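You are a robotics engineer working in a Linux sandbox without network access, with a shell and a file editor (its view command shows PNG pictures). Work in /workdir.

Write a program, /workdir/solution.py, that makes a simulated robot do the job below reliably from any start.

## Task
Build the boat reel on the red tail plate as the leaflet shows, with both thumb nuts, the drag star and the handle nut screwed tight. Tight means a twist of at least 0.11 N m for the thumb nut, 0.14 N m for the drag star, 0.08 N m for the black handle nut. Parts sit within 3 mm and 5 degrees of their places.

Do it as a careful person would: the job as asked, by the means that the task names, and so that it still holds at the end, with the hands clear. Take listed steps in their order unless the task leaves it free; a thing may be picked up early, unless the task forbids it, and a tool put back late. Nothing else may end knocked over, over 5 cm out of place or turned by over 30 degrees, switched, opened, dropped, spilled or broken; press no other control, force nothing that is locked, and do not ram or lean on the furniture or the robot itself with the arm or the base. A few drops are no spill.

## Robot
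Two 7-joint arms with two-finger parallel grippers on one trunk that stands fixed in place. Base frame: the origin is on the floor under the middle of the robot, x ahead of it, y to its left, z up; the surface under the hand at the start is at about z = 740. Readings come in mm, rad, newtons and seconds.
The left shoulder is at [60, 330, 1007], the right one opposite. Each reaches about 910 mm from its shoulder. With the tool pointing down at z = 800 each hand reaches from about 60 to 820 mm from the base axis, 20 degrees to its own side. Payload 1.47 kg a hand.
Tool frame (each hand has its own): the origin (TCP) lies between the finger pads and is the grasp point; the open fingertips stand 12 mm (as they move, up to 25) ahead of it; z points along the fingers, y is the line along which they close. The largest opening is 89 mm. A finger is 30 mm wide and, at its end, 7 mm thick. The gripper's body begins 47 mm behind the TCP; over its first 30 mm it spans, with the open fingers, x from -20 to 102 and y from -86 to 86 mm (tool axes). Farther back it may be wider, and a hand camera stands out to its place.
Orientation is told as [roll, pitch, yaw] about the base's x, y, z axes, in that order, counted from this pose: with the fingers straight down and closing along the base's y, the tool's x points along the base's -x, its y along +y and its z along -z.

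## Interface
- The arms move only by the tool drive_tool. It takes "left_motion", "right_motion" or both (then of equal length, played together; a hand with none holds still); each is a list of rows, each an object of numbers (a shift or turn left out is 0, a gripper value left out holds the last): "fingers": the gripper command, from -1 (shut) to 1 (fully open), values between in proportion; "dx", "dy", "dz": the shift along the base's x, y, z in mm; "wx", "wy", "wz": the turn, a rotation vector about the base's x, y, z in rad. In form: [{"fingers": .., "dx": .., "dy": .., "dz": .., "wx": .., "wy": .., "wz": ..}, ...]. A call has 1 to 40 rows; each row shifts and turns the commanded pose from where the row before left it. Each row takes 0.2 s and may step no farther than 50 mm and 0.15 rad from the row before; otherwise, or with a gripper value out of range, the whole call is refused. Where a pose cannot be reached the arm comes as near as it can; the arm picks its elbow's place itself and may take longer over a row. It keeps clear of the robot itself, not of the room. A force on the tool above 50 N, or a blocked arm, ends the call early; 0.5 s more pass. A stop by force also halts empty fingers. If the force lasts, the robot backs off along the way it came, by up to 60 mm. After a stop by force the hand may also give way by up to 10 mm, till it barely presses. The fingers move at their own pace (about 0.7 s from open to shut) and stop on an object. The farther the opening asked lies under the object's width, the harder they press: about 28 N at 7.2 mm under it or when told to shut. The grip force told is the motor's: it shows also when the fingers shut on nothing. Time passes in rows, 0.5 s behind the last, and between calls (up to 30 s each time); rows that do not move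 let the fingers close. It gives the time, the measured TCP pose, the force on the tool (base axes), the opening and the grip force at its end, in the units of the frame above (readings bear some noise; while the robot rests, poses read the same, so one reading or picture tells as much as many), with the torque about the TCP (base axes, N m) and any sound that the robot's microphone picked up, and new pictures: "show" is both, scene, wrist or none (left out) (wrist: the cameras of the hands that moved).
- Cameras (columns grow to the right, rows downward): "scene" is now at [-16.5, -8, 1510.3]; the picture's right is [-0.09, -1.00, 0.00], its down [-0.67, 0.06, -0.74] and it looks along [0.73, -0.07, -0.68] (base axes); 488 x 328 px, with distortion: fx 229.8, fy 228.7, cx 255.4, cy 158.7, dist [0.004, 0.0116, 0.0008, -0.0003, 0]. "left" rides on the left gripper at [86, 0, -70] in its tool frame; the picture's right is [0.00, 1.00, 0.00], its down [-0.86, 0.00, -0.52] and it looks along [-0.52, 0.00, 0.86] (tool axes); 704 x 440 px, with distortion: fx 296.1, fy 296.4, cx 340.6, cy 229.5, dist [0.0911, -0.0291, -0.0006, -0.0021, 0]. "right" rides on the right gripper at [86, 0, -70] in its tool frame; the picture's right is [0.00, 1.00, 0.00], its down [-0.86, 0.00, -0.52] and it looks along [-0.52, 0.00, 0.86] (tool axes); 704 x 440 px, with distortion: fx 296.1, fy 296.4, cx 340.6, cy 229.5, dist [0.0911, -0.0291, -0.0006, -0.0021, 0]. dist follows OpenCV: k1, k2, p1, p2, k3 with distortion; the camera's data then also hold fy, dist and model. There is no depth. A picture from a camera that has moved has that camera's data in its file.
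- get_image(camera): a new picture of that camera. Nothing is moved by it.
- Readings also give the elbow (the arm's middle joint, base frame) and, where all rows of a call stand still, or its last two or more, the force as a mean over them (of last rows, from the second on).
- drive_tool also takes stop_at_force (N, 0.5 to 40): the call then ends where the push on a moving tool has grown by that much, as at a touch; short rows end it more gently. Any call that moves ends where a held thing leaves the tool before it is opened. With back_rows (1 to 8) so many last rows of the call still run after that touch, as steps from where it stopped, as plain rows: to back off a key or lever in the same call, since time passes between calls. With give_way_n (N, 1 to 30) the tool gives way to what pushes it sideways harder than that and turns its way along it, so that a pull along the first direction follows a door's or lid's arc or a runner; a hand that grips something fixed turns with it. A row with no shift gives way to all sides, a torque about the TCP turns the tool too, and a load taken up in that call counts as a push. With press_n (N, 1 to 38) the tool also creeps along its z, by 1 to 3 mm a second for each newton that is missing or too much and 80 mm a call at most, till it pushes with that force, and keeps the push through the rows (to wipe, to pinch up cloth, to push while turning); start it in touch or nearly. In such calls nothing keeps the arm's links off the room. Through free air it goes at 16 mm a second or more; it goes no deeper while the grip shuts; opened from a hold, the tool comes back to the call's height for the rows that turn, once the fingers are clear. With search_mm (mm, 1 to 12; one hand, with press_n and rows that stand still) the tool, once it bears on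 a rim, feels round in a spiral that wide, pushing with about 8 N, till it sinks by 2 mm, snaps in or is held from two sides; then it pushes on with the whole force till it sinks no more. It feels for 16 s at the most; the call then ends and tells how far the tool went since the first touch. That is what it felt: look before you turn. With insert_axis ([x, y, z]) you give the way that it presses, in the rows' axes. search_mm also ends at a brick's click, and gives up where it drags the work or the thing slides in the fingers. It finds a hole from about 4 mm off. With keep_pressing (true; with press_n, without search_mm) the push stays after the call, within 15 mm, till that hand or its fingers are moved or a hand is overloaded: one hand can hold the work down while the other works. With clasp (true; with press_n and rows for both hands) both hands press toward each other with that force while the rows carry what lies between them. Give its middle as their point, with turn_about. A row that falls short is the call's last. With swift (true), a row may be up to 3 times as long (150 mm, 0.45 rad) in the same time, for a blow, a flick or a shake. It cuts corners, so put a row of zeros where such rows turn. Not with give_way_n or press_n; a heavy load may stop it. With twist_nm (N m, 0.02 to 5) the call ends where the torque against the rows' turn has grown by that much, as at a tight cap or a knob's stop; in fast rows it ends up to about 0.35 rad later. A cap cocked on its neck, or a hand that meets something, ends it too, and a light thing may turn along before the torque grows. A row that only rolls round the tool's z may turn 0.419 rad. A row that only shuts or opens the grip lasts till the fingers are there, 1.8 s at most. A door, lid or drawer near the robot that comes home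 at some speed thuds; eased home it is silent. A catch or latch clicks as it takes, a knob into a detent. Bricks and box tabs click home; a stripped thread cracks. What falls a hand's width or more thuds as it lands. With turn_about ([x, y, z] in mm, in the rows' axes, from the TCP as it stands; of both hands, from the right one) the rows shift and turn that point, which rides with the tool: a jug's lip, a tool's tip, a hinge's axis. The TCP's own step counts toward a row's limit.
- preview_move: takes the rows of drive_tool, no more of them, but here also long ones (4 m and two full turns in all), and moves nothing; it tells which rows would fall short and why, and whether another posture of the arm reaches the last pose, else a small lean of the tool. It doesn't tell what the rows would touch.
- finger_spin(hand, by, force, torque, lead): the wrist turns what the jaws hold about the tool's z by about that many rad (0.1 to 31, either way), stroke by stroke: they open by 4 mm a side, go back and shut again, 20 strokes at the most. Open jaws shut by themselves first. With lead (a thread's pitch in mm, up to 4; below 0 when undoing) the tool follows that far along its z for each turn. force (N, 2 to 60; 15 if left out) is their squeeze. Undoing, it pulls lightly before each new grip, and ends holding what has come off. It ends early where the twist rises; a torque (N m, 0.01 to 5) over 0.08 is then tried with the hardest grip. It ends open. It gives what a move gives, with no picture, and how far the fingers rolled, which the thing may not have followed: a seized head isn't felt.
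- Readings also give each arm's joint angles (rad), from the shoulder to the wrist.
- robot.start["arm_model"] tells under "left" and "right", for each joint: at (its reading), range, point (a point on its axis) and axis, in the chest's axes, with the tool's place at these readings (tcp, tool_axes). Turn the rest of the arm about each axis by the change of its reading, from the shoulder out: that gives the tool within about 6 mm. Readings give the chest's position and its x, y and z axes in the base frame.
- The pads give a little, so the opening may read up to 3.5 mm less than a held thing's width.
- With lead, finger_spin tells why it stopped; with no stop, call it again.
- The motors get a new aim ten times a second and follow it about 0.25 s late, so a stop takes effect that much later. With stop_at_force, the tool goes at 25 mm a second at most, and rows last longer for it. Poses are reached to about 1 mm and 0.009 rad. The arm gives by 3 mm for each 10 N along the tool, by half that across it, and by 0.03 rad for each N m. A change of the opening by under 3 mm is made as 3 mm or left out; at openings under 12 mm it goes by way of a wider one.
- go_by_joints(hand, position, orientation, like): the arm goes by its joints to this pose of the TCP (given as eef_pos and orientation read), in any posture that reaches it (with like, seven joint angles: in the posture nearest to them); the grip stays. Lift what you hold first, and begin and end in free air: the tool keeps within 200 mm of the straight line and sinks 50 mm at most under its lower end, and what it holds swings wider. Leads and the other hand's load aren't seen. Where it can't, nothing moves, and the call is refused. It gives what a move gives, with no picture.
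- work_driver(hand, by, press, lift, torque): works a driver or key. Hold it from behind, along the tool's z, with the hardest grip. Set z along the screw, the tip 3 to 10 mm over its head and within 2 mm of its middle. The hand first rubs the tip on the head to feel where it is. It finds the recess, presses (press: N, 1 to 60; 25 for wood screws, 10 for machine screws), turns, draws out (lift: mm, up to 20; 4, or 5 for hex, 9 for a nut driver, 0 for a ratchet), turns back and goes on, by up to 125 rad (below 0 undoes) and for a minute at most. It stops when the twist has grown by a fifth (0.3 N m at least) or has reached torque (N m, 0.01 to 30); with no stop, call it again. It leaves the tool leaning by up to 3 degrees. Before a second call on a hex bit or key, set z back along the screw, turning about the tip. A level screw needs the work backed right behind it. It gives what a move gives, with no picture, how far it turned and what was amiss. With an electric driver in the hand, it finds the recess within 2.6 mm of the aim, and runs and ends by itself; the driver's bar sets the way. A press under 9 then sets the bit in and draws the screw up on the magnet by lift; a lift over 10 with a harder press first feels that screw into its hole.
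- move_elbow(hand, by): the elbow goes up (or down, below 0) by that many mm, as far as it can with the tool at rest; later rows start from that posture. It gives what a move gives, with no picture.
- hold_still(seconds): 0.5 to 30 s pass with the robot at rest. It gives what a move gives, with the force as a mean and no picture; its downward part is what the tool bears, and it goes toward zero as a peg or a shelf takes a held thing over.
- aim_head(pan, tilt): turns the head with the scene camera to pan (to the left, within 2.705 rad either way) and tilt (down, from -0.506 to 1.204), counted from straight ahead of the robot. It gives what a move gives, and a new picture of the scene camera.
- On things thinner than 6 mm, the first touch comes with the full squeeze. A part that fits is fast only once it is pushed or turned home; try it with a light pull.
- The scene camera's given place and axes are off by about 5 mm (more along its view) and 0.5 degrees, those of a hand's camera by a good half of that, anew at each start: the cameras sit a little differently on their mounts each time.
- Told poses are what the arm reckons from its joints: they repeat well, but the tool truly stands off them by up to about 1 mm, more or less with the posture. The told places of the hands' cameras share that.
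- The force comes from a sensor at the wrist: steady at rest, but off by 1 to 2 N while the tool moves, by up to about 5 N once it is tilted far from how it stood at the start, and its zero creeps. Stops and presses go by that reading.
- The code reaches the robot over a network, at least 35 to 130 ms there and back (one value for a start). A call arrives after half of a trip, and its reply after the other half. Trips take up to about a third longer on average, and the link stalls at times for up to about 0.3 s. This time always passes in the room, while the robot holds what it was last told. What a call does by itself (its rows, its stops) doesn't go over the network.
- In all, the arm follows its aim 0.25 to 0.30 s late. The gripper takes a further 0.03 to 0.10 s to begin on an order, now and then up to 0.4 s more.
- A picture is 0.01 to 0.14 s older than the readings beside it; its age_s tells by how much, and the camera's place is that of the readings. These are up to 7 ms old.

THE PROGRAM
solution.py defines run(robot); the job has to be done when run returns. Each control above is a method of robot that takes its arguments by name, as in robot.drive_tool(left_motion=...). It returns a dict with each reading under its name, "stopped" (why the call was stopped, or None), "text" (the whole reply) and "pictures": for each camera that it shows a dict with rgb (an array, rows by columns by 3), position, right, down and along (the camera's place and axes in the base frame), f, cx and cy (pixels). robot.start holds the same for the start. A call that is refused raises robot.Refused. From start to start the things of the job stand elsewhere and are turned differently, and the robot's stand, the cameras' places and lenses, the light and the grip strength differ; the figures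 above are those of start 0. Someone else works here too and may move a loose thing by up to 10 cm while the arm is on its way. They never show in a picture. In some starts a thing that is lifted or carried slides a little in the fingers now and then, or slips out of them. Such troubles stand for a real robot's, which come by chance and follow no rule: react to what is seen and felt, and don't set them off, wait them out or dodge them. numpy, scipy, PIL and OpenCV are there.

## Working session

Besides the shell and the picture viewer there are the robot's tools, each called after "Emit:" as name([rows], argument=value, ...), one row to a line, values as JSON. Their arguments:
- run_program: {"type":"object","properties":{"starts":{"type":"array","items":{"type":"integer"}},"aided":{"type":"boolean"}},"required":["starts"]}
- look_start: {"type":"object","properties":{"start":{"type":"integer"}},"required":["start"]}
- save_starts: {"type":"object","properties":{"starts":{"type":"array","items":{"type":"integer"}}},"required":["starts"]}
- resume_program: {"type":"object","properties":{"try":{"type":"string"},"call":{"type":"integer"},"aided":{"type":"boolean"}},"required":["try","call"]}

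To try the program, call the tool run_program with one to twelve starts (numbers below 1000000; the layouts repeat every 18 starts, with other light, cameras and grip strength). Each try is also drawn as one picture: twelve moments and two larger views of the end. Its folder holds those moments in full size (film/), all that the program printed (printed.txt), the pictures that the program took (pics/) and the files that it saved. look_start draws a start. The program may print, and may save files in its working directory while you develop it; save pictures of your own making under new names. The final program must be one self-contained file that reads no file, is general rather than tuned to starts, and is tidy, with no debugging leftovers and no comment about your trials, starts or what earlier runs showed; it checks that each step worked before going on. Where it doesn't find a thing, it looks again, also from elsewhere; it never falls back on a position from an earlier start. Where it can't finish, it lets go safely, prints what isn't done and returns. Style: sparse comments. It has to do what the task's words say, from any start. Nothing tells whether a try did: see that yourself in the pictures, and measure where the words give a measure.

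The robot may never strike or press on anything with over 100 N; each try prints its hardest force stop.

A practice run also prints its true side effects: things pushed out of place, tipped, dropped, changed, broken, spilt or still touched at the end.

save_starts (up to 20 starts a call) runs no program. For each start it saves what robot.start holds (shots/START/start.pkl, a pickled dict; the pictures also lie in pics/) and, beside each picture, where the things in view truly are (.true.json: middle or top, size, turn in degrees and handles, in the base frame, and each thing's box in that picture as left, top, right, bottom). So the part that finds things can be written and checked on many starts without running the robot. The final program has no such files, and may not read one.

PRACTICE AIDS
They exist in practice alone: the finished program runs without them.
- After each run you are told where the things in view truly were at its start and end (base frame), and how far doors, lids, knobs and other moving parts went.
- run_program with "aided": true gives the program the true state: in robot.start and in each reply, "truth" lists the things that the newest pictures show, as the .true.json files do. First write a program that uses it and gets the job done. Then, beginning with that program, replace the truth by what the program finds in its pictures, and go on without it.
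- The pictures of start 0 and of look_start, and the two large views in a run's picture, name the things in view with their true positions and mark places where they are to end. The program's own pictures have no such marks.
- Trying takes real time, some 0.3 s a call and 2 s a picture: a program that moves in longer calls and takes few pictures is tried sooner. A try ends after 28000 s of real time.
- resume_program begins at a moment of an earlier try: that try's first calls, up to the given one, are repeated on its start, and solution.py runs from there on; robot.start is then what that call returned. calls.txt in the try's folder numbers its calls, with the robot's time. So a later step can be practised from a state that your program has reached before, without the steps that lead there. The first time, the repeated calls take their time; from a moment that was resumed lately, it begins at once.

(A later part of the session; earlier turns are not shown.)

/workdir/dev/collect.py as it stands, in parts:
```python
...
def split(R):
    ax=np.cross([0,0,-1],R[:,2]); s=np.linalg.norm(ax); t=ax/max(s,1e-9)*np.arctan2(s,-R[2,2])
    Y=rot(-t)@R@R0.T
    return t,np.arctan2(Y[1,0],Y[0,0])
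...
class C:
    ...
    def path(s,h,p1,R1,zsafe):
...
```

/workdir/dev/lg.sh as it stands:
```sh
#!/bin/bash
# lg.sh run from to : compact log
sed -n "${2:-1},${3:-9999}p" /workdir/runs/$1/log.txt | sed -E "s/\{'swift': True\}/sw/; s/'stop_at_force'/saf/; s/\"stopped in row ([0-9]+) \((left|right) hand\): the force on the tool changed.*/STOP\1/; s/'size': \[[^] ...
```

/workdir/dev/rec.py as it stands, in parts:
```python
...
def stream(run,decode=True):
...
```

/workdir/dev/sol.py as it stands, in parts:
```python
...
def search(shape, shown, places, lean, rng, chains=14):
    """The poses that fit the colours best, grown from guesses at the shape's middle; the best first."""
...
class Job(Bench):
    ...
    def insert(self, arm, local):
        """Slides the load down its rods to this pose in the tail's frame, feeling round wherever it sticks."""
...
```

```bash
cd /workdir; grep -v regrip runs/021_start10/exp.txt | cut -c1-120; grep -n "left the tool\|TRUE" runs/021_start10/log.txt | cut -c1-200 | tail -20
```

```text
start h179.8 z872.8 n0 [846.0, 855.0] M0.02 F [0.3, 0.6, 1.9] w17.6 g24 ['stopped in row 5 (right hand): the force']
run h76.6 z873.2 n-103 [846.0, 856.0] M0.01 F [-1.3, -0.3, 2.2] w17.6 g24 
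run h88.4 z873.4 n-205 [845.0, 857.0] M0.02 F [0.5, 0.1, 1.6] w17.6 g23 
run h88.1 z872.9 n-310 [845.0, 857.0] M0.02 F [0.3, -0.9, 1.8] w17.9 g24 
run h88.1 z872.9 n-413 [845.0, 857.0] M0.03 F [0.7, -1.3, 2.1] w17.9 g24 
run h88.2 z872.4 n-516 [844.0, 857.0] M0.02 F [-0.3, -1.2, 2.0] w17.6 g24 
run h88.2 z872.3 n-623 [845.0, 857.0] M0.02 F [0.9, -1.0, 2.2] w17.9 g24 
run h88.2 z876.4 n-780 [842.0, 851.0] M0.01 F [-2.1, 0.1, 7.3] w0.0 g18 
run h88.0 z871.1 n-696 [740.0, 750.0] M0.01 F [-0.2, 0.6, -0.7] w0.0 g20 
run h88.3 z870.8 n-696 [740.0, 750.0] M0.01 F [0.1, 0.3, -0.4] w0.0 g20 
run h88.3 z870.6 n-696 [740.0, 750.0] M0.01 F [0.0, 0.2, -0.8] w0.0 g19 
run h88.3 z870.8 n-696 [740.0, 750.0] M0.01 F [-0.3, 0.7, -0.6] w0.0 g19 
run h88.2 z870.1 n-696 [740.0, 750.0] M0.00 F [-0.3, 0.4, -0.6] w0.0 g19 
run h88.6 z869.8 n-696 [740.0, 750.0] M0.01 F [-0.3, 0.3, -0.5] w0.0 g19 
run h88.2 z869.8 n-696 [740.0, 750.0] M0.01 F [0.5, 0.1, 0.0] w0.0 g20 
run h88.4 z870.4 n-696 [740.0, 750.0] M0.00 F [-0.3, 0.4, -0.8] w0.0 g19 
run h88.1 z869.1 n-696 [740.0, 750.0] M0.01 F [-0.1, 0.0, -0.9] w0.0 g20 
run h88.3 z870.1 n-696 [740.0, 750.0] M0.00 F [0.2, 0.6, -0.5] w0.0 g20 
run h88.4 z869.4 n-696 [740.0, 750.0] M0.00 F [0.3, 0.5, -0.6] w0.0 g20 
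run h88.2 z869.2 n-696 [740.0, 750.0] M0.00 F [-0.2, 0.2, -0.4] w0.0 g19 
run h88.3 z869.6 n-696 [740.0, 750.0] M0.00 F [0.4, -0.2, -0.1] w0.0 g20 
run h88.2 z868.7 n-696 [740.0, 750.0] M0.01 F [0.1, 0.2, -0.1] w0.0 g19 
run h88.5 z868.1 n-696 [740.0, 750.0] M0.00 F [-0.1, 0.3, -0.6] w0.0 g19 
run h88.5 z868.9 n-696 [740.0, 750.0] M0.01 F [0.1, 0.1, -0.7] w0.0 g20 
run h88.1 z867.5 n-696 [740.0, 750.0] M0.01 F [-0.1, 0.2, -0.6] w0.0 g20 
run h88.5 z867.9 n-696 [740.0, 750.0] M0.00 F [0.3, 0.4, -0.7] w0.0 g19 
run h87.9 z867.5 n-696 [740.0, 750.0] M0.01 F [-0.2, -0.2, -0.6] w0.0 g19 
run h88.6 z867.6 n-696 [740.0, 750.0] M0.01 F [0.0, 0.0, -0.7] w0.0 g20 
run h88.3 z868.0 n-696 [740.0, 750.0] M0.00 F [0.0, 0.2, -0.2] w0.0 g19 
run h88.0 z866.9 n-696 [740.0, 750.0] M0.02 F [-0.3, 0.1, -0.7] w0.0 g19 
run h165.4 z866.9 n-696 [740.0, 750.0] M0.01 F [0.0, 0.3, -0.1] w0.0 g19 ['stopped in row 2 (right hand): the held ']
A ccw h100.0 z867.0 n-696 [740.0, 750.0] M0.01 F [-0.1, 0.6, -0.4] w0.0 g20 ['stopped in row 3 (right hand): the held ']
A ccw h108.0 z867.0 n-696 [740.0, 750.0] M0.00 F [0.1, -0.1, -0.5] w0.0 g20 
A ccw h116.0 z867.1 n-696 [740.0, 750.0] M0.01 F [-0.1, 0.2, -0.4] w0.0 g20 
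A ccw h123.8 z866.8 n-696 [740.0, 750.0] M0.01 F [-0.3, 0.6, -0.5] w0.0 g20 
A ccw h132.0 z866.8 n-696 [740.0, 750.0] M0.01 F [0.0, 0.1, -0.1] w0.0 g19 
A ccw h140.1 z867.0 n-696 [740.0, 750.0] M0.01 F [0.0, 0.1, -0.5] w0.0 g19 
A ccw h148.2 z866.8 n-696 [740.0, 750.0] M0.00 F [0.1, 0.2, -0.6] w0.0 g20 
A ccw h155.9 z867.0 n-696 [740.0, 750.0] M0.01 F [-0.2, 0.1, -0.1] w0.0 g20 
A ccw h164.0 z866.8 n-696 [740.0, 750.0] M0.01 F [-0.2, 0.1, -0.3] w0.0 g20 
A ccw h172.0 z866.9 n-696 [740.0, 750.0] M0.01 F [0.0, 0.3, -0.5] w0.0 g20 
A ccw h179.9 z866.8 n-696 [740.0, 750.0] M0.01 F [-0.1, 0.1, -0.5] w0.0 g20 
A ccw h188.0 z867.0 n-696 [740.0, 750.0] M0.00 F [0.0, 0.0, -0.2] w0.0 g19 
B cw h185.6 z867.0 n-696 [740.0, 750.0] M0.01 F [-0.4, -0.1, 1.9] w0.0 g20 ['stopped in row 2 (right hand): the held ']
B cw h180.0 z867.0 n-696 [740.0, 750.0] M0.01 F [-0.1, 0.0, 0.0] w0.0 g19 
B cw h174.2 z867.1 n-696 [740.0, 750.0] M0.01 F [0.1, 0.2, -0.3] w0.0 g19 
B cw h168.5 z867.4 n-696 [740.0, 750.0] M0.01 F [0.1, 0.1, -0.5] w0.0 g19 
B cw h162.8 z867.3 n-696 [740.0, 750.0] M0.00 F [-0.3, 0.2, -0.5] w0.0 g20 
B cw h156.9 z867.3 n-696 [740.0, 750.0] M0.01 F [-0.1, 0.3, -0.4] w0.0 g20 
B cw h151.5 z867.1 n-696 [740.0, 750.0] M0.01 F [-0.3, 0.1, -0.3] w0.0 g19 
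B cw h145.7 z867.4 n-696 [740.0, 750.0] M0.01 F [-0.2, 0.1, -0.4] w0.0 g20 
B cw h139.7 z867.1 n-696 [740.0, 750.0] M0.01 F [0.1, 0.2, -0.4] w0.0 g19 
B cw h134.3 z867.3 n-696 [740.0, 750.0] M0.00 F [-0.2, 0.0, -0.2] w0.0 g20 
B cw h128.4 z867.0 n-696 [740.0, 750.0] M0.01 F [-0.7, -0.1, 0.4] w0.0 g19 
B cw h123.0 z867.0 n-696 [740.0, 750.0] M0.00 F [-0.2, 0.3, 0.0] w0.0 g20 
B cw h116.8 z867.1 n-696 [740.0, 750.0] M0.01 F [-0.2, 0.2, -0.5] w0.0 g20 
B cw h111.5 z867.1 n-696 [740.0, 750.0] M0.01 F [-0.2, 0.4, -0.5] w0.0 g20 
B cw h105.4 z867.2 n-696 [740.0, 750.0] M0.00 F [-0.2, 0.2, -0.4] w0.0 g20 
B cw h100.0 z867.0 n-696 [740.0, 750.0] M0.01 F [-0.1, 0.1, -0.6] w0.0 g19 
B cw h94.2 z867.1 n-696 [740.0, 750.0] M0.00 F [-0.2, 0.0, -0.5] w0.0 g19 
B cw h88.6 z867.2 n-696 [740.0, 750.0] M0.00 F [-0.2, -0.1, -0.2] w0.0 g19 
B cw h185.7 z866.9 n-696 [740.0, 750.0] M0.01 F [-0.3, -0.7, 2.3] w0.0 g18 ['stopped in row 2 (right hand): the held ']
B cw h180.8 z866.9 n-696 [740.0, 750.0] M0.00 F [-0.2, 0.3, 0.4] w0.0 g20 ['stopped in row 2 (right hand): the held ']
B cw h175.1 z866.8 n-696 [740.0, 750.0] M0.01 F [-0.1, -0.1, -0.3] w0.0 g19 
B cw h169.3 z867.0 n-696 [740.0, 750.0] M0.01 F [-0.1, 0.0, -0.4] w0.0 g19 
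B cw h163.6 z866.8 n-696 [740.0, 750.0] M0.00 F [-0.4, 0.1, -0.6] w0.0 g19 
B cw h158.0 z867.3 n-696 [740.0, 750.0] M0.00 F [-0.3, 0.0, -0.4] w0.0 g19 
B cw h152.2 z867.1 n-696 [740.0, 750.0] M0.01 F [-0.3, 0.1, -0.3] w0.0 g19 
B cw h146.6 z867.3 n-696 [740.0, 750.0] M0.00 F [-0.1, 0.0, -0.3] w0.0 g19 
B cw h140.6 z867.1 n-696 [740.0, 750.0] M0.01 F [-0.3, 0.3, -0.4] w0.0 g19 
B cw h135.1 z867.2 n-696 [740.0, 750.0] M0.01 F [-0.2, 0.3, -0.2] w0.0 g20 
B cw h129.2 z867.0 n-696 [740.0, 750.0] M0.00 F [-0.4, 0.3, -0.3] w0.0 g20 
B cw h123.8 z867.1 n-696 [740.0, 750.0] M0.01 F [-0.5, 0.3, -0.1] w0.0 g20 
B cw h117.9 z867.0 n-696 [740.0, 750.0] M0.01 F [-0.3, 0.2, -0.5] w0.0 g20 
B cw h112.3 z867.0 n-696 [740.0, 750.0] M0.01 F [0.1, 0.1, -0.2] w0.0 g20 
B cw h106.4 z867.0 n-696 [740.0, 750.0] M0.01 F [-0.3, 0.1, -0.2] w0.0 g20 
B cw h100.7 z866.8 n-696 [740.0, 750.0] M0.01 F [-0.4, 0.0, -0.3] w0.0 g19 
B cw h95.3 z866.9 n-696 [740.0, 750.0] M0.01 F [-0.3, 0.0, -0.2] w0.0 g19 
B cw h89.3 z866.9 n-696 [740.0, 750.0] M0.00 F [-0.2, -0.3, -0.3] w0.0 g20 
C plain h171.5 z866.9 n-696 [740.0, 750.0] M0.00 F [-0.2, 0.1, 2.3] w0.0 g20 ['stopped in row 3 (right hand): the held '
C plain h88.3 z866.9 n-696 [740.0, 750.0] M0.00 F [-0.1, 0.0, 2.0] w0.0 g18 
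C plain h173.4 z866.9 n-696 [740.0, 750.0] M0.00 F [-0.7, 0.1, 1.8] w0.0 g18 ['stopped in row 3 (right hand): the held '
D ccw h95.8 z866.9 n-696 [740.0, 750.0] M0.01 F [-0.3, 0.1, 1.9] w0.0 g20 
D ccw h97.3 z866.9 n-696 [740.0, 750.0] M0.01 F [-0.2, 0.0, 0.2] w0.0 g20 
D ccw h99.0 z866.9 n-696 [740.0, 750.0] M0.01 F [0.5, 0.1, 1.8] w0.0 g18 
D ccw h101.2 z866.9 n-696 [740.0, 750.0] M0.00 F [-0.8, 0.5, 2.7] w0.0 g18 
D ccw h102.7 z866.9 n-696 [740.0, 750.0] M0.01 F [-0.3, 0.3, 0.4] w0.0 g19 
D ccw h104.2 z866.9 n-696 [740.0, 750.0] M0.00 F [-0.6, 0.0, 1.9] w0.0 g19 
D ccw h105.9 z866.9 n-696 [740.0, 750.0] M0.00 F [-0.1, 0.3, 0.6] w0.0 g19 
D ccw h107.7 z866.9 n-696 [740.0, 750.0] M0.00 F [-0.4, 0.0, 2.2] w0.0 g20 
D ccw h113.6 z866.9 n-696 [740.0, 750.0] M0.01 F [-0.5, 0.7, 2.0] w0.0 g19 
D ccw h119.2 z866.9 n-696 [740.0, 750.0] M0.00 F [-0.6, 0.1, 2.2] w0.0 g19 
D ccw h125.0 z866.9 n-696 [740.0, 750.0] M0.01 F [-0.4, 0.0, 2.2] w0.0 g20 
D ccw h130.5 z866.8 n-696 [740.0, 750.0] M0.01 F [-0.3, 0.4, 1.9] w0.0 g19 
D ccw h136.2 z866.8 n-696 [740.0, 750.0] M0.01 F [-0.3, 0.0, 2.0] w0.0 g19 
D ccw h142.3 z866.8 n-696 [740.0, 750.0] M0.01 F [-0.1, 0.4, 2.3] w0.0 g18 
D ccw h147.7 z866.8 n-696 [740.0, 750.0] M0.00 F [-0.3, 0.5, 2.2] w0.0 g18 
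D ccw h153.4 z866.8 n-696 [740.0, 750.0] M0.01 F [-0.4, 0.4, 1.9] w0.0 g18 
D ccw h159.4 z866.9 n-696 [740.0, 750.0] M0.00 F [-0.1, -0.8, 1.5] w0.0 g18 
D ccw h164.9 z866.9 n-696 [740.0, 750.0] M0.00 F [-0.2, -0.2, 2.2] w0.0 g18 
D ccw h170.7 z866.7 n-696 [740.0, 750.0] M0.00 F [-1.4, -0.1, 2.4] w0.0 g18 
D ccw h176.6 z866.7 n-696 [740.0, 750.0] M0.01 F [-0.8, 0.0, 2.9] w0.0 g18 
D ccw h182.1 z866.6 n-696 [740.0, 750.0] M0.01 F [-0.1, 0.2, 2.2] w0.0 g18 
D ccw h187.8 z866.7 n-696 [740.0, 750.0] M0.01 F [-0.3, 0.3, 0.2] w0.0 g18 
D ccw h193.6 z866.7 n-696 [740.0, 750.0] M0.00 F [0.0, 0.3, 0.2] w0.0 g18 
D ccw h105.5 z866.9 n-696 [740.0, 750.0] M0.01 F [-0.8, 0.4, 2.4] w0.0 g18 
D ccw h116.7 z866.9 n-696 [740.0, 750.0] M0.00 F [-0.6, 0.2, 2.3] w0.0 g18 
D ccw h128.5 z866.9 n-696 [740.0, 750.0] M0.00 F [-0.2, 0.0, 2.5] w0.0 g18 
D ccw h139.8 z866.9 n-696 [740.0, 750.0] M0.01 F [-0.4, 0.3, 2.2] w0.0 g18 
D ccw h150.9 z866.9 n-696 [740.0, 750.0] M0.01 F [-0.6, 0.3, 2.2] w0.0 g18 
D ccw h162.5 z866.9 n-696 [740.0, 750.0] M0.00 F [0.2, 0.1, 0.9] w0.0 g19 
D ccw h173.9 z866.9 n-696 [740.0, 750.0] M0.01 F [0.2, 0.1, 0.4] w0.0 g20 
D ccw h185.5 z866.9 n-696 [740.0, 750.0] M0.01 F [0.1, 0.2, 2.1] w0.0 g18 
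58:TRUE {'name': 'bridge plate', 'centre': [590.0, -49.0, 883.0], 'size': [94.0, 94.0, 69.0], 'yaw': -89.0, 'tilt': 0, 'foot_top_z': [848.0, 917.0]}
63:TRUE {'name': 'bridge plate', 'centre': [591.0, -50.0, 845.0], 'size': [94.0, 94.0, 69.0], 'yaw': -90.0, 'tilt': 0, 'foot_top_z': [810.0, 879.0]}
70:TRUE {'name': 'steel pinion', 'centre': [590.0, -50.0, 840.0], 'size': [13.0, 13.0, 12.0], 'yaw': 166.0, 'tilt': 1, 'foot_top_z': [834.0, 846.0]}
75:TRUE {'name': 'steel pinion', 'centre': [591.0, -50.0, 820.0], 'size': [13.0, 13.0, 12.0], 'yaw': 166.0, 'tilt': 0, 'foot_top_z': [814.0, 826.0]}
82:TRUE {'name': 'brass main gear', 'centre': [591.0, -72.0, 889.0], 'size': [32.0, 32.0, 8.0], 'yaw': -28.0, 'tilt': 0, 'foot_top_z': [885.0, 893.0]}
88:TRUE {'name': 'brass main gear', 'centre': [591.0, -73.0, 828.0], 'size': [32.0, 32.0, 8.0], 'yaw': -29.0, 'tilt': 8, 'foot_top_z': [821.0, 835.0]}
97:TRUE {'name': 'black drag washer', 'centre': [589.0, -72.0, 887.0], 'size': [27.0, 27.0, 3.0], 'yaw': -90.0, 'tilt': 0, 'foot_top_z': [886.0, 889.0]}
103:TRUE {'name': 'black drag washer', 'centre': [590.0, -73.0, 824.0], 'size': [27.0, 27.0, 3.0], 'yaw': -90.0, 'tilt': 0, 'foot_top_z': [822.0, 825.0]}
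112:TRUE {'name': 'brass spacer', 'centre': [590.0, -72.0, 896.0], 'size': [24.0, 24.0, 21.0], 'yaw': -31.0, 'tilt': 0, 'foot_top_z': [885.0, 907.0]}
117:TRUE {'name': 'brass spacer', 'centre': [590.0, -73.0, 836.0], 'size': [24.0, 24.0, 21.0], 'yaw': -31.0, 'tilt': 0, 'foot_top_z': [825.0, 846.0]}
124:TRUE {'name': 'red side cover', 'centre': [590.0, -48.0, 900.0], 'size': [94.0, 94.0, 30.0], 'yaw': -91.0, 'tilt': 0, 'foot_top_z': [885.0, 915.0]}
130:TRUE {'name': 'red side cover', 'centre': [590.0, -49.0, 835.0], 'size': [94.0, 94.0, 30.0], 'yaw': -92.0, 'tilt': 8, 'foot_top_z': [814.0, 857.0]}
138:TRUE {'name': 'thumb nut', 'centre': [551.0, -50.0, 853.0], 'size': [18.0, 18.0, 10.0], 'yaw': -79.0, 'tilt': 0, 'foot_top_z': [848.0, 858.0]}
268:247 450.9 thumb_nut  {'twist_nm': 0.07, 'swift': True} r[550.5 -48.8 866.9|-0.002 0.000 2.887] F[0.0 0.3 -0.1] M[-0.04 -0.01 0.01] w0.0 g19 ['stopped in row 2 (right hand): the held thing left the
272:251 456.1 thumb_nut   r[551.1 -50.1 867.0|-0.002 0.000 1.745] F[-0.1 0.6 -0.4] M[-0.07 0.00 0.01] w0.0 g20 ['stopped in row 3 (right hand): the held thing left the tool; the commanded pose is now 
287:266 473.8 thumb_nut   r[551.0 -50.7 867.0|0.002 0.002 -3.044] F[-0.4 -0.1 1.9] M[-0.05 -0.02 0.01] w0.0 g20 ['stopped in row 2 (right hand): the held thing left the tool; the commanded pose is now
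309:288 498.2 thumb_nut   r[550.6 -50.5 866.9|0.000 0.001 -3.042] F[-0.3 -0.7 2.3] M[0.00 -0.03 0.01] w0.0 g18 ['stopped in row 2 (right hand): the held thing left the tool; the commanded pose is now 
310:289 499.0 thumb_nut   r[550.2 -50.5 866.9|0.000 0.002 -3.128] F[-0.2 0.3 0.4] M[-0.01 -0.03 0.00] w0.0 g20 ['stopped in row 2 (right hand): the held thing left the tool; the commanded pose is now 
331:310 522.2 thumb_nut   r[551.3 -49.4 866.9|-0.003 0.000 2.993] F[-0.2 0.1 2.3] M[-0.04 -0.02 0.00] w0.0 g20 ['stopped in row 3 (right hand): the held thing left the tool; the commanded pose is now 
339:318 534.4 thumb_nut   r[551.1 -50.2 866.9|-0.002 0.000 3.026] F[-0.7 0.1 1.8] M[-0.03 -0.02 0.00] w0.0 g18 ['stopped in row 3 (right hand): the held thing left the tool; the commanded pose is now 
```

```bash
cd /workdir; cat > /tmp/keep.py <<'EOF'
import sys,glob; sys.path.insert(0,'/workdir/dev')
from rec import stream
import numpy as np
for d in sorted(glob.glob('runs/%s*'%sys.argv[1])):
    S=stream(d[5:],False); hist={}; g=[]
    for t,r in S:
        for h in('left','right'):
            if r.get(h+'_gripper_force',0)>10 and t=='thumb_nut': g.append(r[h+'_gripper_force'])
        if t not in('thumb_nut','drag_star','crank','handle_nut'): continue
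        tail=[x for x in r['truth'] if x['name']=='tail plate']
        if not tail: continue
        c=tail[0]['centre']
        for x in r['truth']:
            if x['name'] in('thumb nut','drag star') and abs(x['centre'][1]-c[1])<30 and x['centre'][2] in (839,851,838,850):
                key=x['name'][:5]+('' if 'star' in x['name'] else 'F' if x['centre'][0]>c[0] else 'N')
                if 'star' in x['name'] and t in('thumb_nut','drag_star'): hist[key]=[(t[:4],x['yaw'])]; continue
                if t=='thumb_nut' and key=='thumbN': hist[key]=[(t[:4],x['yaw'])]; continue
                H=hist.setdefault(key,[])
                if not H or H[-1][1]!=x['yaw']: H.append((t[:4],x['yaw']))
    print(d[-2:],'grip %.0f'%np.median(g),{k:' '.join('%s%d'%(a[0],b) for a,b in v[-9:]) for k,v in hist.items()})
EOF
python3 /tmp/keep.py 019
```

```text
19 grip 28 {'thumbF': 't-4 t-3 t-4 t-3 t-4 t-3 h-2 h-3 h-4', 'thumbN': 'd34 d35 d34 d35 h36 h35 h36 h35 h34', 'drag ': 'd43 h44 h43 h42'}
24 grip 27 {'thumbF': 't-168 t-174 t-178 t-177 t-178 d-177 c-178 h-177 h-178', 'thumbN': 't162 d161 d162', 'drag ': 'd71 c70'}
28 grip 28 {'thumbF': 't-96 t-95 t-96 d-95 d-96 d-97 d-96 d-97 d-96', 'thumbN': 't5 d4 d5', 'drag ': 'd154 h153 h154 h153 h154 h153 h154'}
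29 grip 28 {'thumbF': 't76 t6 t7 t5 t2 t3 t4 t3 t4', 'thumbN': 't119 d118 d119', 'drag ': 'd-102 h-101'}
30 grip 28 {'thumbF': 'h140 h139 h140 h139 h138 h139 h138 h140 h138', 'thumbN': 't170 d171 d170 d171 d170 d171 h170 h171 h170', 'drag ': 'd8 h7 h8 h6 h7'}
31 grip 28 {'thumbF': 't-160 t-161 d-160 c-161 h-162 h-161 h-162 h-161 h-162', 'thumbN': 't-112 d-111 d-112 d-111 c-112 h-113', 'drag ': 'd111 c110 h109 h110 h109 h110 h109'}
33 grip 28 {'thumbF': 't148 d147 d148 d147 h148 h149 h148 h149 h148', 'thumbN': 'd111 d110 c111 h110 h111 h110 h111 h112 h111', 'drag ': 'd134 h135 h134 h135 h134 h136 h135'}
34 grip 23 {'thumbF': 't169 t170 t169 t170 d169 d170 d169 d170 c169', 'thumbN': 'd-57 d-56 d-57 d-58 d-57 h-58 h-57 h-58 h-57', 'drag ': 'd-7 c-8'}
43 grip 28 {'thumbF': 't-89 t-90 t-89 t-90 t-89 t-90 t-89 h-88 h-89', 'thumbN': 't118 d119 c118 c119 h118 h119 h118 h119 h118', 'drag ': 'd104'}
44 grip 28 {'thumbF': 'h130 h129 h130 h129 h130 h129 h130 h129 h130', 'thumbN': 'd-91 d-92 d-91 h-92 h-91 h-92 h-91 h-90 h-91', 'drag ': 'd-176 h-175 h-176 h-175 h-176'}
```

```bash
cd /workdir; cat > /tmp/tot.py <<'EOF'
import sys,glob,re
for d in sorted(glob.glob('runs/%s*'%sys.argv[1])):
    part=None; tot=0; out=[]; done=False; z=None; h=None
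    for l in open(d+'/log.txt'):
        if l.startswith('# FIT'): part=' '.join(l.split()[2:-2]); tot=0; done=False
        if l.startswith('# INSERT'): h=l.split()[-1]
        m=re.search(r'[lr]\[[-\d.]+ [-\d.]+ ([\d.]+)\|',l)
        if m and not l.startswith('#'): z=m.group(1)
        if l.startswith('# stroke') and not done:
            a=float(l.split()[2].split('/')[0]); tot+=a
            if 'STOP' in l and tot>25: done=True; out.append('%s %s %.2ft z%s'%(part[:5],h,tot/6.283,z))
    print(d[-2:],' | '.join(out))
EOF
python3 /tmp/tot.py 019; dev/lg.sh 019_start31 1 9999 200 | grep -n "handle_nut" | sed -n '8,70p' | cut -c1-190
```

```text
19 thumb h5.6 6.13t z860.6 | thumb h5.2 5.96t z861.3 | drag  h8.1 5.97t z867.3 | handl h7.5 7.00t z897.8
24 thumb h5.4 6.21t z862.2 | thumb h5.0 6.10t z862.5 | drag  h7.1 5.96t z868.6 | handl h6.1 6.95t z899.2
28 thumb h4.5 6.09t z862.2 | thumb h4.6 6.00t z861.9 | drag  h7.3 5.97t z868.2 | handl h6.7 6.91t z898.9
29 thumb h5.0 6.11t z861.1 | thumb h4.8 5.94t z861.2 | drag  h8.2 4.70t z868.9 | handl h9.0 6.95t z897.6
30 thumb h3.8 6.05t z861.9 | thumb h4.1 6.07t z862.1 | drag  h7.2 5.97t z868.3 | handl h6.4 6.92t z899.1
31 thumb h5.0 6.10t z861.6 | thumb h5.2 6.00t z861.5 | drag  h7.9 6.08t z867.9 | handl h7.9 6.92t z898.6
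33 thumb h4.2 6.11t z862.0 | thumb h4.1 5.95t z862.1 | drag  h7.1 5.96t z868.6 | handl h6.1 4.47t z901.1
34 thumb h5.5 6.11t z861.0 | thumb h5.2 6.03t z860.9 | drag  h6.9 6.00t z867.2 | handl h7.5 6.93t z898.4
43 thumb h4.7 6.13t z861.3 | thumb h5.6 5.93t z861.1 | drag  h8.6 5.96t z868.2 | handl h7.1 6.74t z896.5
44 thumb h4.1 6.07t z861.5 | thumb h3.8 5.98t z861.5 | drag  h6.3 6.03t z867.0 | handl h7.1 7.03t z898.2
706:486 1140.7 handle_nut   r[624.2 -498.3 803.4|0 0 2.615] F[0.2 -0.2 0.0] M[0.01 0.01 0.00] w18.4 g28 
708:487 1144.7 handle_nut  sw r[587.9 -71.1 916.2|0 0 -1.822] F[0.1 -0.3 0.1] M[0.02 0.00 0.01] w18.4 g28 
711:488 1145.8 handle_nut   r[588.9 -73.5 911.8|0 0 -1.822] F[0.3 -0.2 0.2] M[0.01 0.01 0.00] w18.4 g28 
712:489 1146.6 handle_nut   r[589.6 -73.2 910.5|0 0 -1.822] F[0.2 -0.3 0.2] M[0.02 -0.01 0.00] w18.4 g28 
713:490 1148.8 handle_nut  {saf: 3.5} r[589.7 -74.3 904.3|0 0 -1.822] F[0.5 -0.8 0.8] M[0.04 0.04 -0.01] w18.4 g28 [STOP6
715:491 1150.0 handle_nut   r[589.5 -74.6 904.4|0 0 -1.822] F[1.2 1.0 -1.8] M[0.09 -0.01 -0.01] w18.4 g28 
716:492 1151.5 handle_nut   r[589.7 -73.1 905.2|0 0 -1.822] F[0.0 -2.9 -1.1] M[-0.11 0.03 0.02] w18.4 g28 
717:493 1152.5 handle_nut   r[589.9 -73.8 904.8|0 0 -1.822] F[0.3 -2.3 -0.9] M[-0.03 0.04 0.01] w18.4 g28 
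719:494 1156.0 handle_nut  {'swift': False} r[588.4 -71.9 905.0|0 0 2.857] F[1.9 -3.8 0.5] M[-0.14 -0.02 0.02] w18.4 g28 
723:495 1157.0 handle_nut   r[587.4 -69.8 902.9|0 0 2.857] F[0.1 -0.3 -0.1] M[0.03 -0.02 0.00] w26.5 g0 
724:496 1158.5 handle_nut   r[587.4 -70.1 921.8|0 0 2.857] F[0.0 -0.3 -0.1] M[0.03 -0.01 0.00] w26.5 g0 
726:497 1162.1 handle_nut  sw r[589.6 -70.7 913.2|0 0 -1.045] F[0.1 -0.2 0.0] M[0.01 -0.02 0.00] w26.5 g0 
728:498 1163.8 handle_nut  {saf: 4} r[589.6 -70.4 903.5|0 0 -1.045] F[0.1 -0.2 0.1] M[0.01 -0.01 0.00] w26.5 g0 
729:499 1164.9 handle_nut   r[589.1 -70.8 903.5|0 0 -1.045] F[-1.9 -1.6 0.4] M[0.01 -0.02 0.01] w18.4 g27 
730:500 1168.9 handle_nut  {'swift': True, 'twist_nm': 0.07} r[589.6 -71.2 904.7|0 0 1.309] F[0.0 -3.4 0.7] M[-0.14 -0.08 0.02] w18.4 g28 
732:501 1170.0 handle_nut   r[590.1 -70.3 903.9|0 0 1.318] F[0.1 -0.2 0.0] M[0.01 -0.01 0.00] w27.3 g0 
733:502 1173.2 handle_nut  sw r[589.1 -70.8 903.9|0 0 -1.049] F[0.1 -0.3 0.0] M[0.01 -0.01 0.00] w27.3 g0 
734:503 1174.4 handle_nut   r[588.9 -71.0 903.9|0 0 -1.049] F[-0.6 -0.8 0.0] M[0.03 -0.02 0.00] w18.4 g27 
735:504 1178.9 handle_nut  {'swift': True, 'twist_nm': 0.07} r[589.6 -72.9 903.8|0 0 1.316] F[-0.5 -3.1 0.3] M[-0.07 -0.05 0.01] w18.4 g28 
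737:505 1179.9 handle_nut   r[589.5 -71.0 903.8|0 0 1.314] F[-0.1 -0.2 0.0] M[0.00 -0.04 0.00] w27.3 g0 
738:506 1183.2 handle_nut  sw r[589.0 -71.1 903.9|0 0 -1.035] F[0.1 0.1 -0.1] M[-0.03 -0.01 0.00] w27.3 g0 
739:507 1184.2 handle_nut   r[589.0 -71.0 903.8|0 0 -1.036] F[0.8 0.2 0.0] M[-0.01 0.00 0.01] w18.4 g28 
740:508 1188.8 handle_nut  {'swift': True, 'twist_nm': 0.07} r[589.7 -73.5 903.5|0 0 1.316] F[-1.3 -3.1 1.1] M[-0.08 -0.05 0.01] w18.4 g27 
742:509 1189.9 handle_nut   r[590.1 -71.5 903.4|0 0 1.316] F[0.0 -0.2 0.1] M[0.00 -0.02 0.00] w27.3 g0 
743:510 1193.1 handle_nut  sw r[589.2 -71.4 902.4|0 0 -1.040] F[-0.1 0.0 0.0] M[-0.01 -0.04 0.00] w27.3 g0 
744:511 1194.2 handle_nut   r[589.5 -71.4 902.3|0 0 -1.042] F[0.7 0.2 0.0] M[0.00 -0.01 0.00] w18.4 g28 
745:512 1199.2 handle_nut  {'swift': True, 'twist_nm': 0.07} r[589.6 -72.2 902.3|0 0 1.309] F[-0.1 -3.1 0.0] M[-0.11 -0.04 0.02] w18.4 g28 
747:513 1200.3 handle_nut   r[589.5 -71.4 902.6|0 0 1.318] F[0.0 -0.1 0.2] M[-0.01 -0.04 0.01] w27.3 g0 
748:514 1203.5 handle_nut  sw r[589.7 -71.4 903.0|0 0 -1.046] F[0.0 0.0 0.2] M[-0.02 -0.03 0.01] w27.3 g0 
749:515 1204.5 handle_nut   r[589.3 -71.5 902.3|0 0 -1.047] F[0.8 0.2 0.1] M[-0.03 0.02 0.00] w18.4 g28 
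750:516 1209.4 handle_nut  {'swift': True, 'twist_nm': 0.07} r[589.3 -72.8 902.2|0 0 1.314] F[0.3 -2.2 -0.1] M[-0.07 -0.04 -0.01] w18.4 g28 
752:517 1210.4 handle_nut   r[589.4 -71.8 902.4|0 0 1.316] F[-0.1 0.0 0.1] M[-0.02 -0.04 0.01] w27.3 g0 
753:518 1213.7 handle_nut  sw r[589.4 -71.6 901.4|0 0 -1.040] F[-0.1 -0.1 -0.2] M[-0.01 -0.04 0.01] w27.3 g0 
754:519 1214.7 handle_nut   r[589.6 -71.6 901.4|0 0 -1.042] F[0.4 0.0 -0.2] M[0.00 -0.01 0.01] w18.4 g28 
755:520 1219.8 handle_nut  {'swift': True, 'twist_nm': 0.07} r[589.6 -72.6 901.0|0 0 1.316] F[0.1 -2.4 0.1] M[-0.12 -0.02 -0.01] w18.4 g28 
757:521 1220.8 handle_nut   r[589.8 -71.6 902.1|0 0 1.316] F[-0.1 -0.1 -0.1] M[0.00 -0.03 0.01] w27.3 g0 
758:522 1224.0 handle_nut  sw r[589.1 -71.1 901.3|0 0 -1.042] F[-0.1 -0.3 -0.2] M[0.02 -0.03 0.01] w27.3 g0 
759:523 1225.1 handle_nut   r[589.4 -71.0 901.3|0 0 -1.044] F[1.2 0.4 -0.1] M[0.00 0.00 0.01] w18.4 g28 
760:524 1229.3 handle_nut  {'swift': True, 'twist_nm': 0.07} r[589.7 -73.0 900.9|0 0 1.312] F[-0.4 -2.8 0.4] M[-0.01 -0.07 0.03] w18.4 g28 
762:525 1230.4 handle_nut   r[589.6 -71.7 900.7|0 0 1.314] F[0.0 -0.3 -0.1] M[0.02 -0.03 0.01] w27.3 g0 
763:526 1233.6 handle_nut  sw r[590.1 -72.6 901.0|0 0 -1.044] F[0.2 -0.2 -0.1] M[0.01 0.02 0.01] w27.3 g0 
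764:527 1234.7 handle_nut   r[590.2 -72.7 901.0|0 0 -1.042] F[0.9 0.1 -0.1] M[-0.01 0.01 0.00] w18.4 g28 
765:528 1239.7 handle_nut  {'swift': True, 'twist_nm': 0.07} r[590.0 -71.8 900.4|0 0 1.314] F[0.0 0.1 0.0] M[0.02 -0.03 -0.01] w18.4 g28 
767:529 1240.7 handle_nut   r[590.0 -71.9 900.3|0 0 1.316] F[0.0 -0.2 -0.1] M[0.01 -0.03 0.01] w27.3 g0 
768:530 1244.0 handle_nut  sw r[589.7 -71.6 900.5|0 0 -1.035] F[0.0 -0.1 0.1] M[0.00 -0.02 0.02] w27.3 g0 
769:531 1245.0 handle_nut   r[589.8 -71.9 899.6|0 0 -1.035] F[-0.1 -0.2 0.1] M[-0.01 -0.04 0.02] w18.4 g28 
770:532 1250.0 handle_nut  {'swift': True, 'twist_nm': 0.07} r[590.1 -71.7 899.4|0 0 1.323] F[0.4 -1.3 -1.1] M[-0.08 -0.02 0.00] w18.4 g28 
772:533 1251.9 handle_nut   r[590.3 -71.7 899.9|0 0 1.323] F[0.4 -0.6 0.3] M[0.07 0.03 0.01] w27.3 g0 
773:534 1255.1 handle_nut  sw r[589.4 -71.5 898.7|0 0 -1.047] F[0.2 -0.2 0.0] M[0.00 0.00 0.01] w27.3 g0 
774:535 1256.3 handle_nut   r[589.6 -71.4 898.9|0 0 -1.049] F[1.1 0.3 0.2] M[0.00 0.02 0.01] w18.4 g27 
775:536 1261.4 handle_nut  {'swift': True, 'twist_nm': 0.07} r[589.9 -72.5 898.6|0 0 1.318] F[-0.3 -2.3 0.2] M[0.02 -0.03 0.00] w18.4 g28 
777:537 1262.4 handle_nut   r[589.7 -72.2 899.2|0 0 1.318] F[0.1 0.0 0.1] M[-0.02 -0.01 0.01] w27.3 g0 
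778:538 1265.7 handle_nut  sw r[590.2 -72.4 899.0|0 0 -1.042] F[0.1 -0.3 0.0] M[0.02 -0.01 0.01] w27.3 g0 
779:539 1266.7 handle_nut   r[590.2 -72.4 898.9|0 0 -1.042] F[0.0 -0.4 0.1] M[0.03 -0.01 0.01] w18.4 g28 
780:540 1269.6 handle_nut  {'swift': True, 'twist_nm': 0.07} r[589.9 -71.9 898.6|0 0 2.634] F[-0.4 -0.4 0.5] M[-0.01 0.01 -0.09] w18.1 g28 ['stopped in row 12 (right hand): the torque grew b
782:541 1270.7 handle_nut   r[589.9 -71.9 898.6|0 0 2.642] F[0.0 -0.1 0.0] M[-0.01 -0.03 0.01] w27.3 g0 
783:542 1271.9 handle_nut  sw r[589.6 -71.9 897.4|0 0 2.642] F[0.0 -0.1 0.1] M[-0.01 -0.02 0.01] w27.3 g0 
784:543 1272.9 handle_nut   r[589.6 -71.9 897.5|0 0 2.642] F[0.0 -0.1 0.2] M[0.00 -0.02 0.02] w18.1 g28 
785:544 1273.8 handle_nut  {'swift': False, 'twist_nm': 0.09} r[589.5 -71.9 897.5|0 0 2.637] F[-0.1 0.0 0.2] M[-0.02 -0.01 0.00] w18.1 g28 ['stopped in row 2 (right hand): the torque grew by
787:545 1274.9 handle_nut   r[589.5 -71.9 897.5|0 0 2.637] F[0.0 -0.1 0.0] M[-0.02 -0.02 0.01] w27.3 g0 
788:546 1276.1 handle_nut  sw r[589.5 -71.9 897.5|0 0 2.637] F[0.0 -0.2 0.2] M[0.00 -0.01 0.01] w27.3 g0 
789:547 1277.2 handle_nut   r[589.5 -71.9 897.5|0 0 2.629] F[-0.1 -0.1 0.1] M[-0.01 -0.04 0.00] w18.1 g28 
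790:548 1278.7 handle_nut  {'swift': False, 'twist_nm': 0.12} r[589.5 -71.8 897.5|0 0 2.471] F[-0.2 0.0 0.0] M[0.02 0.01 0.00] w18.4 g28 ['stopped in row 5 (right hand): the torque grew by t
```

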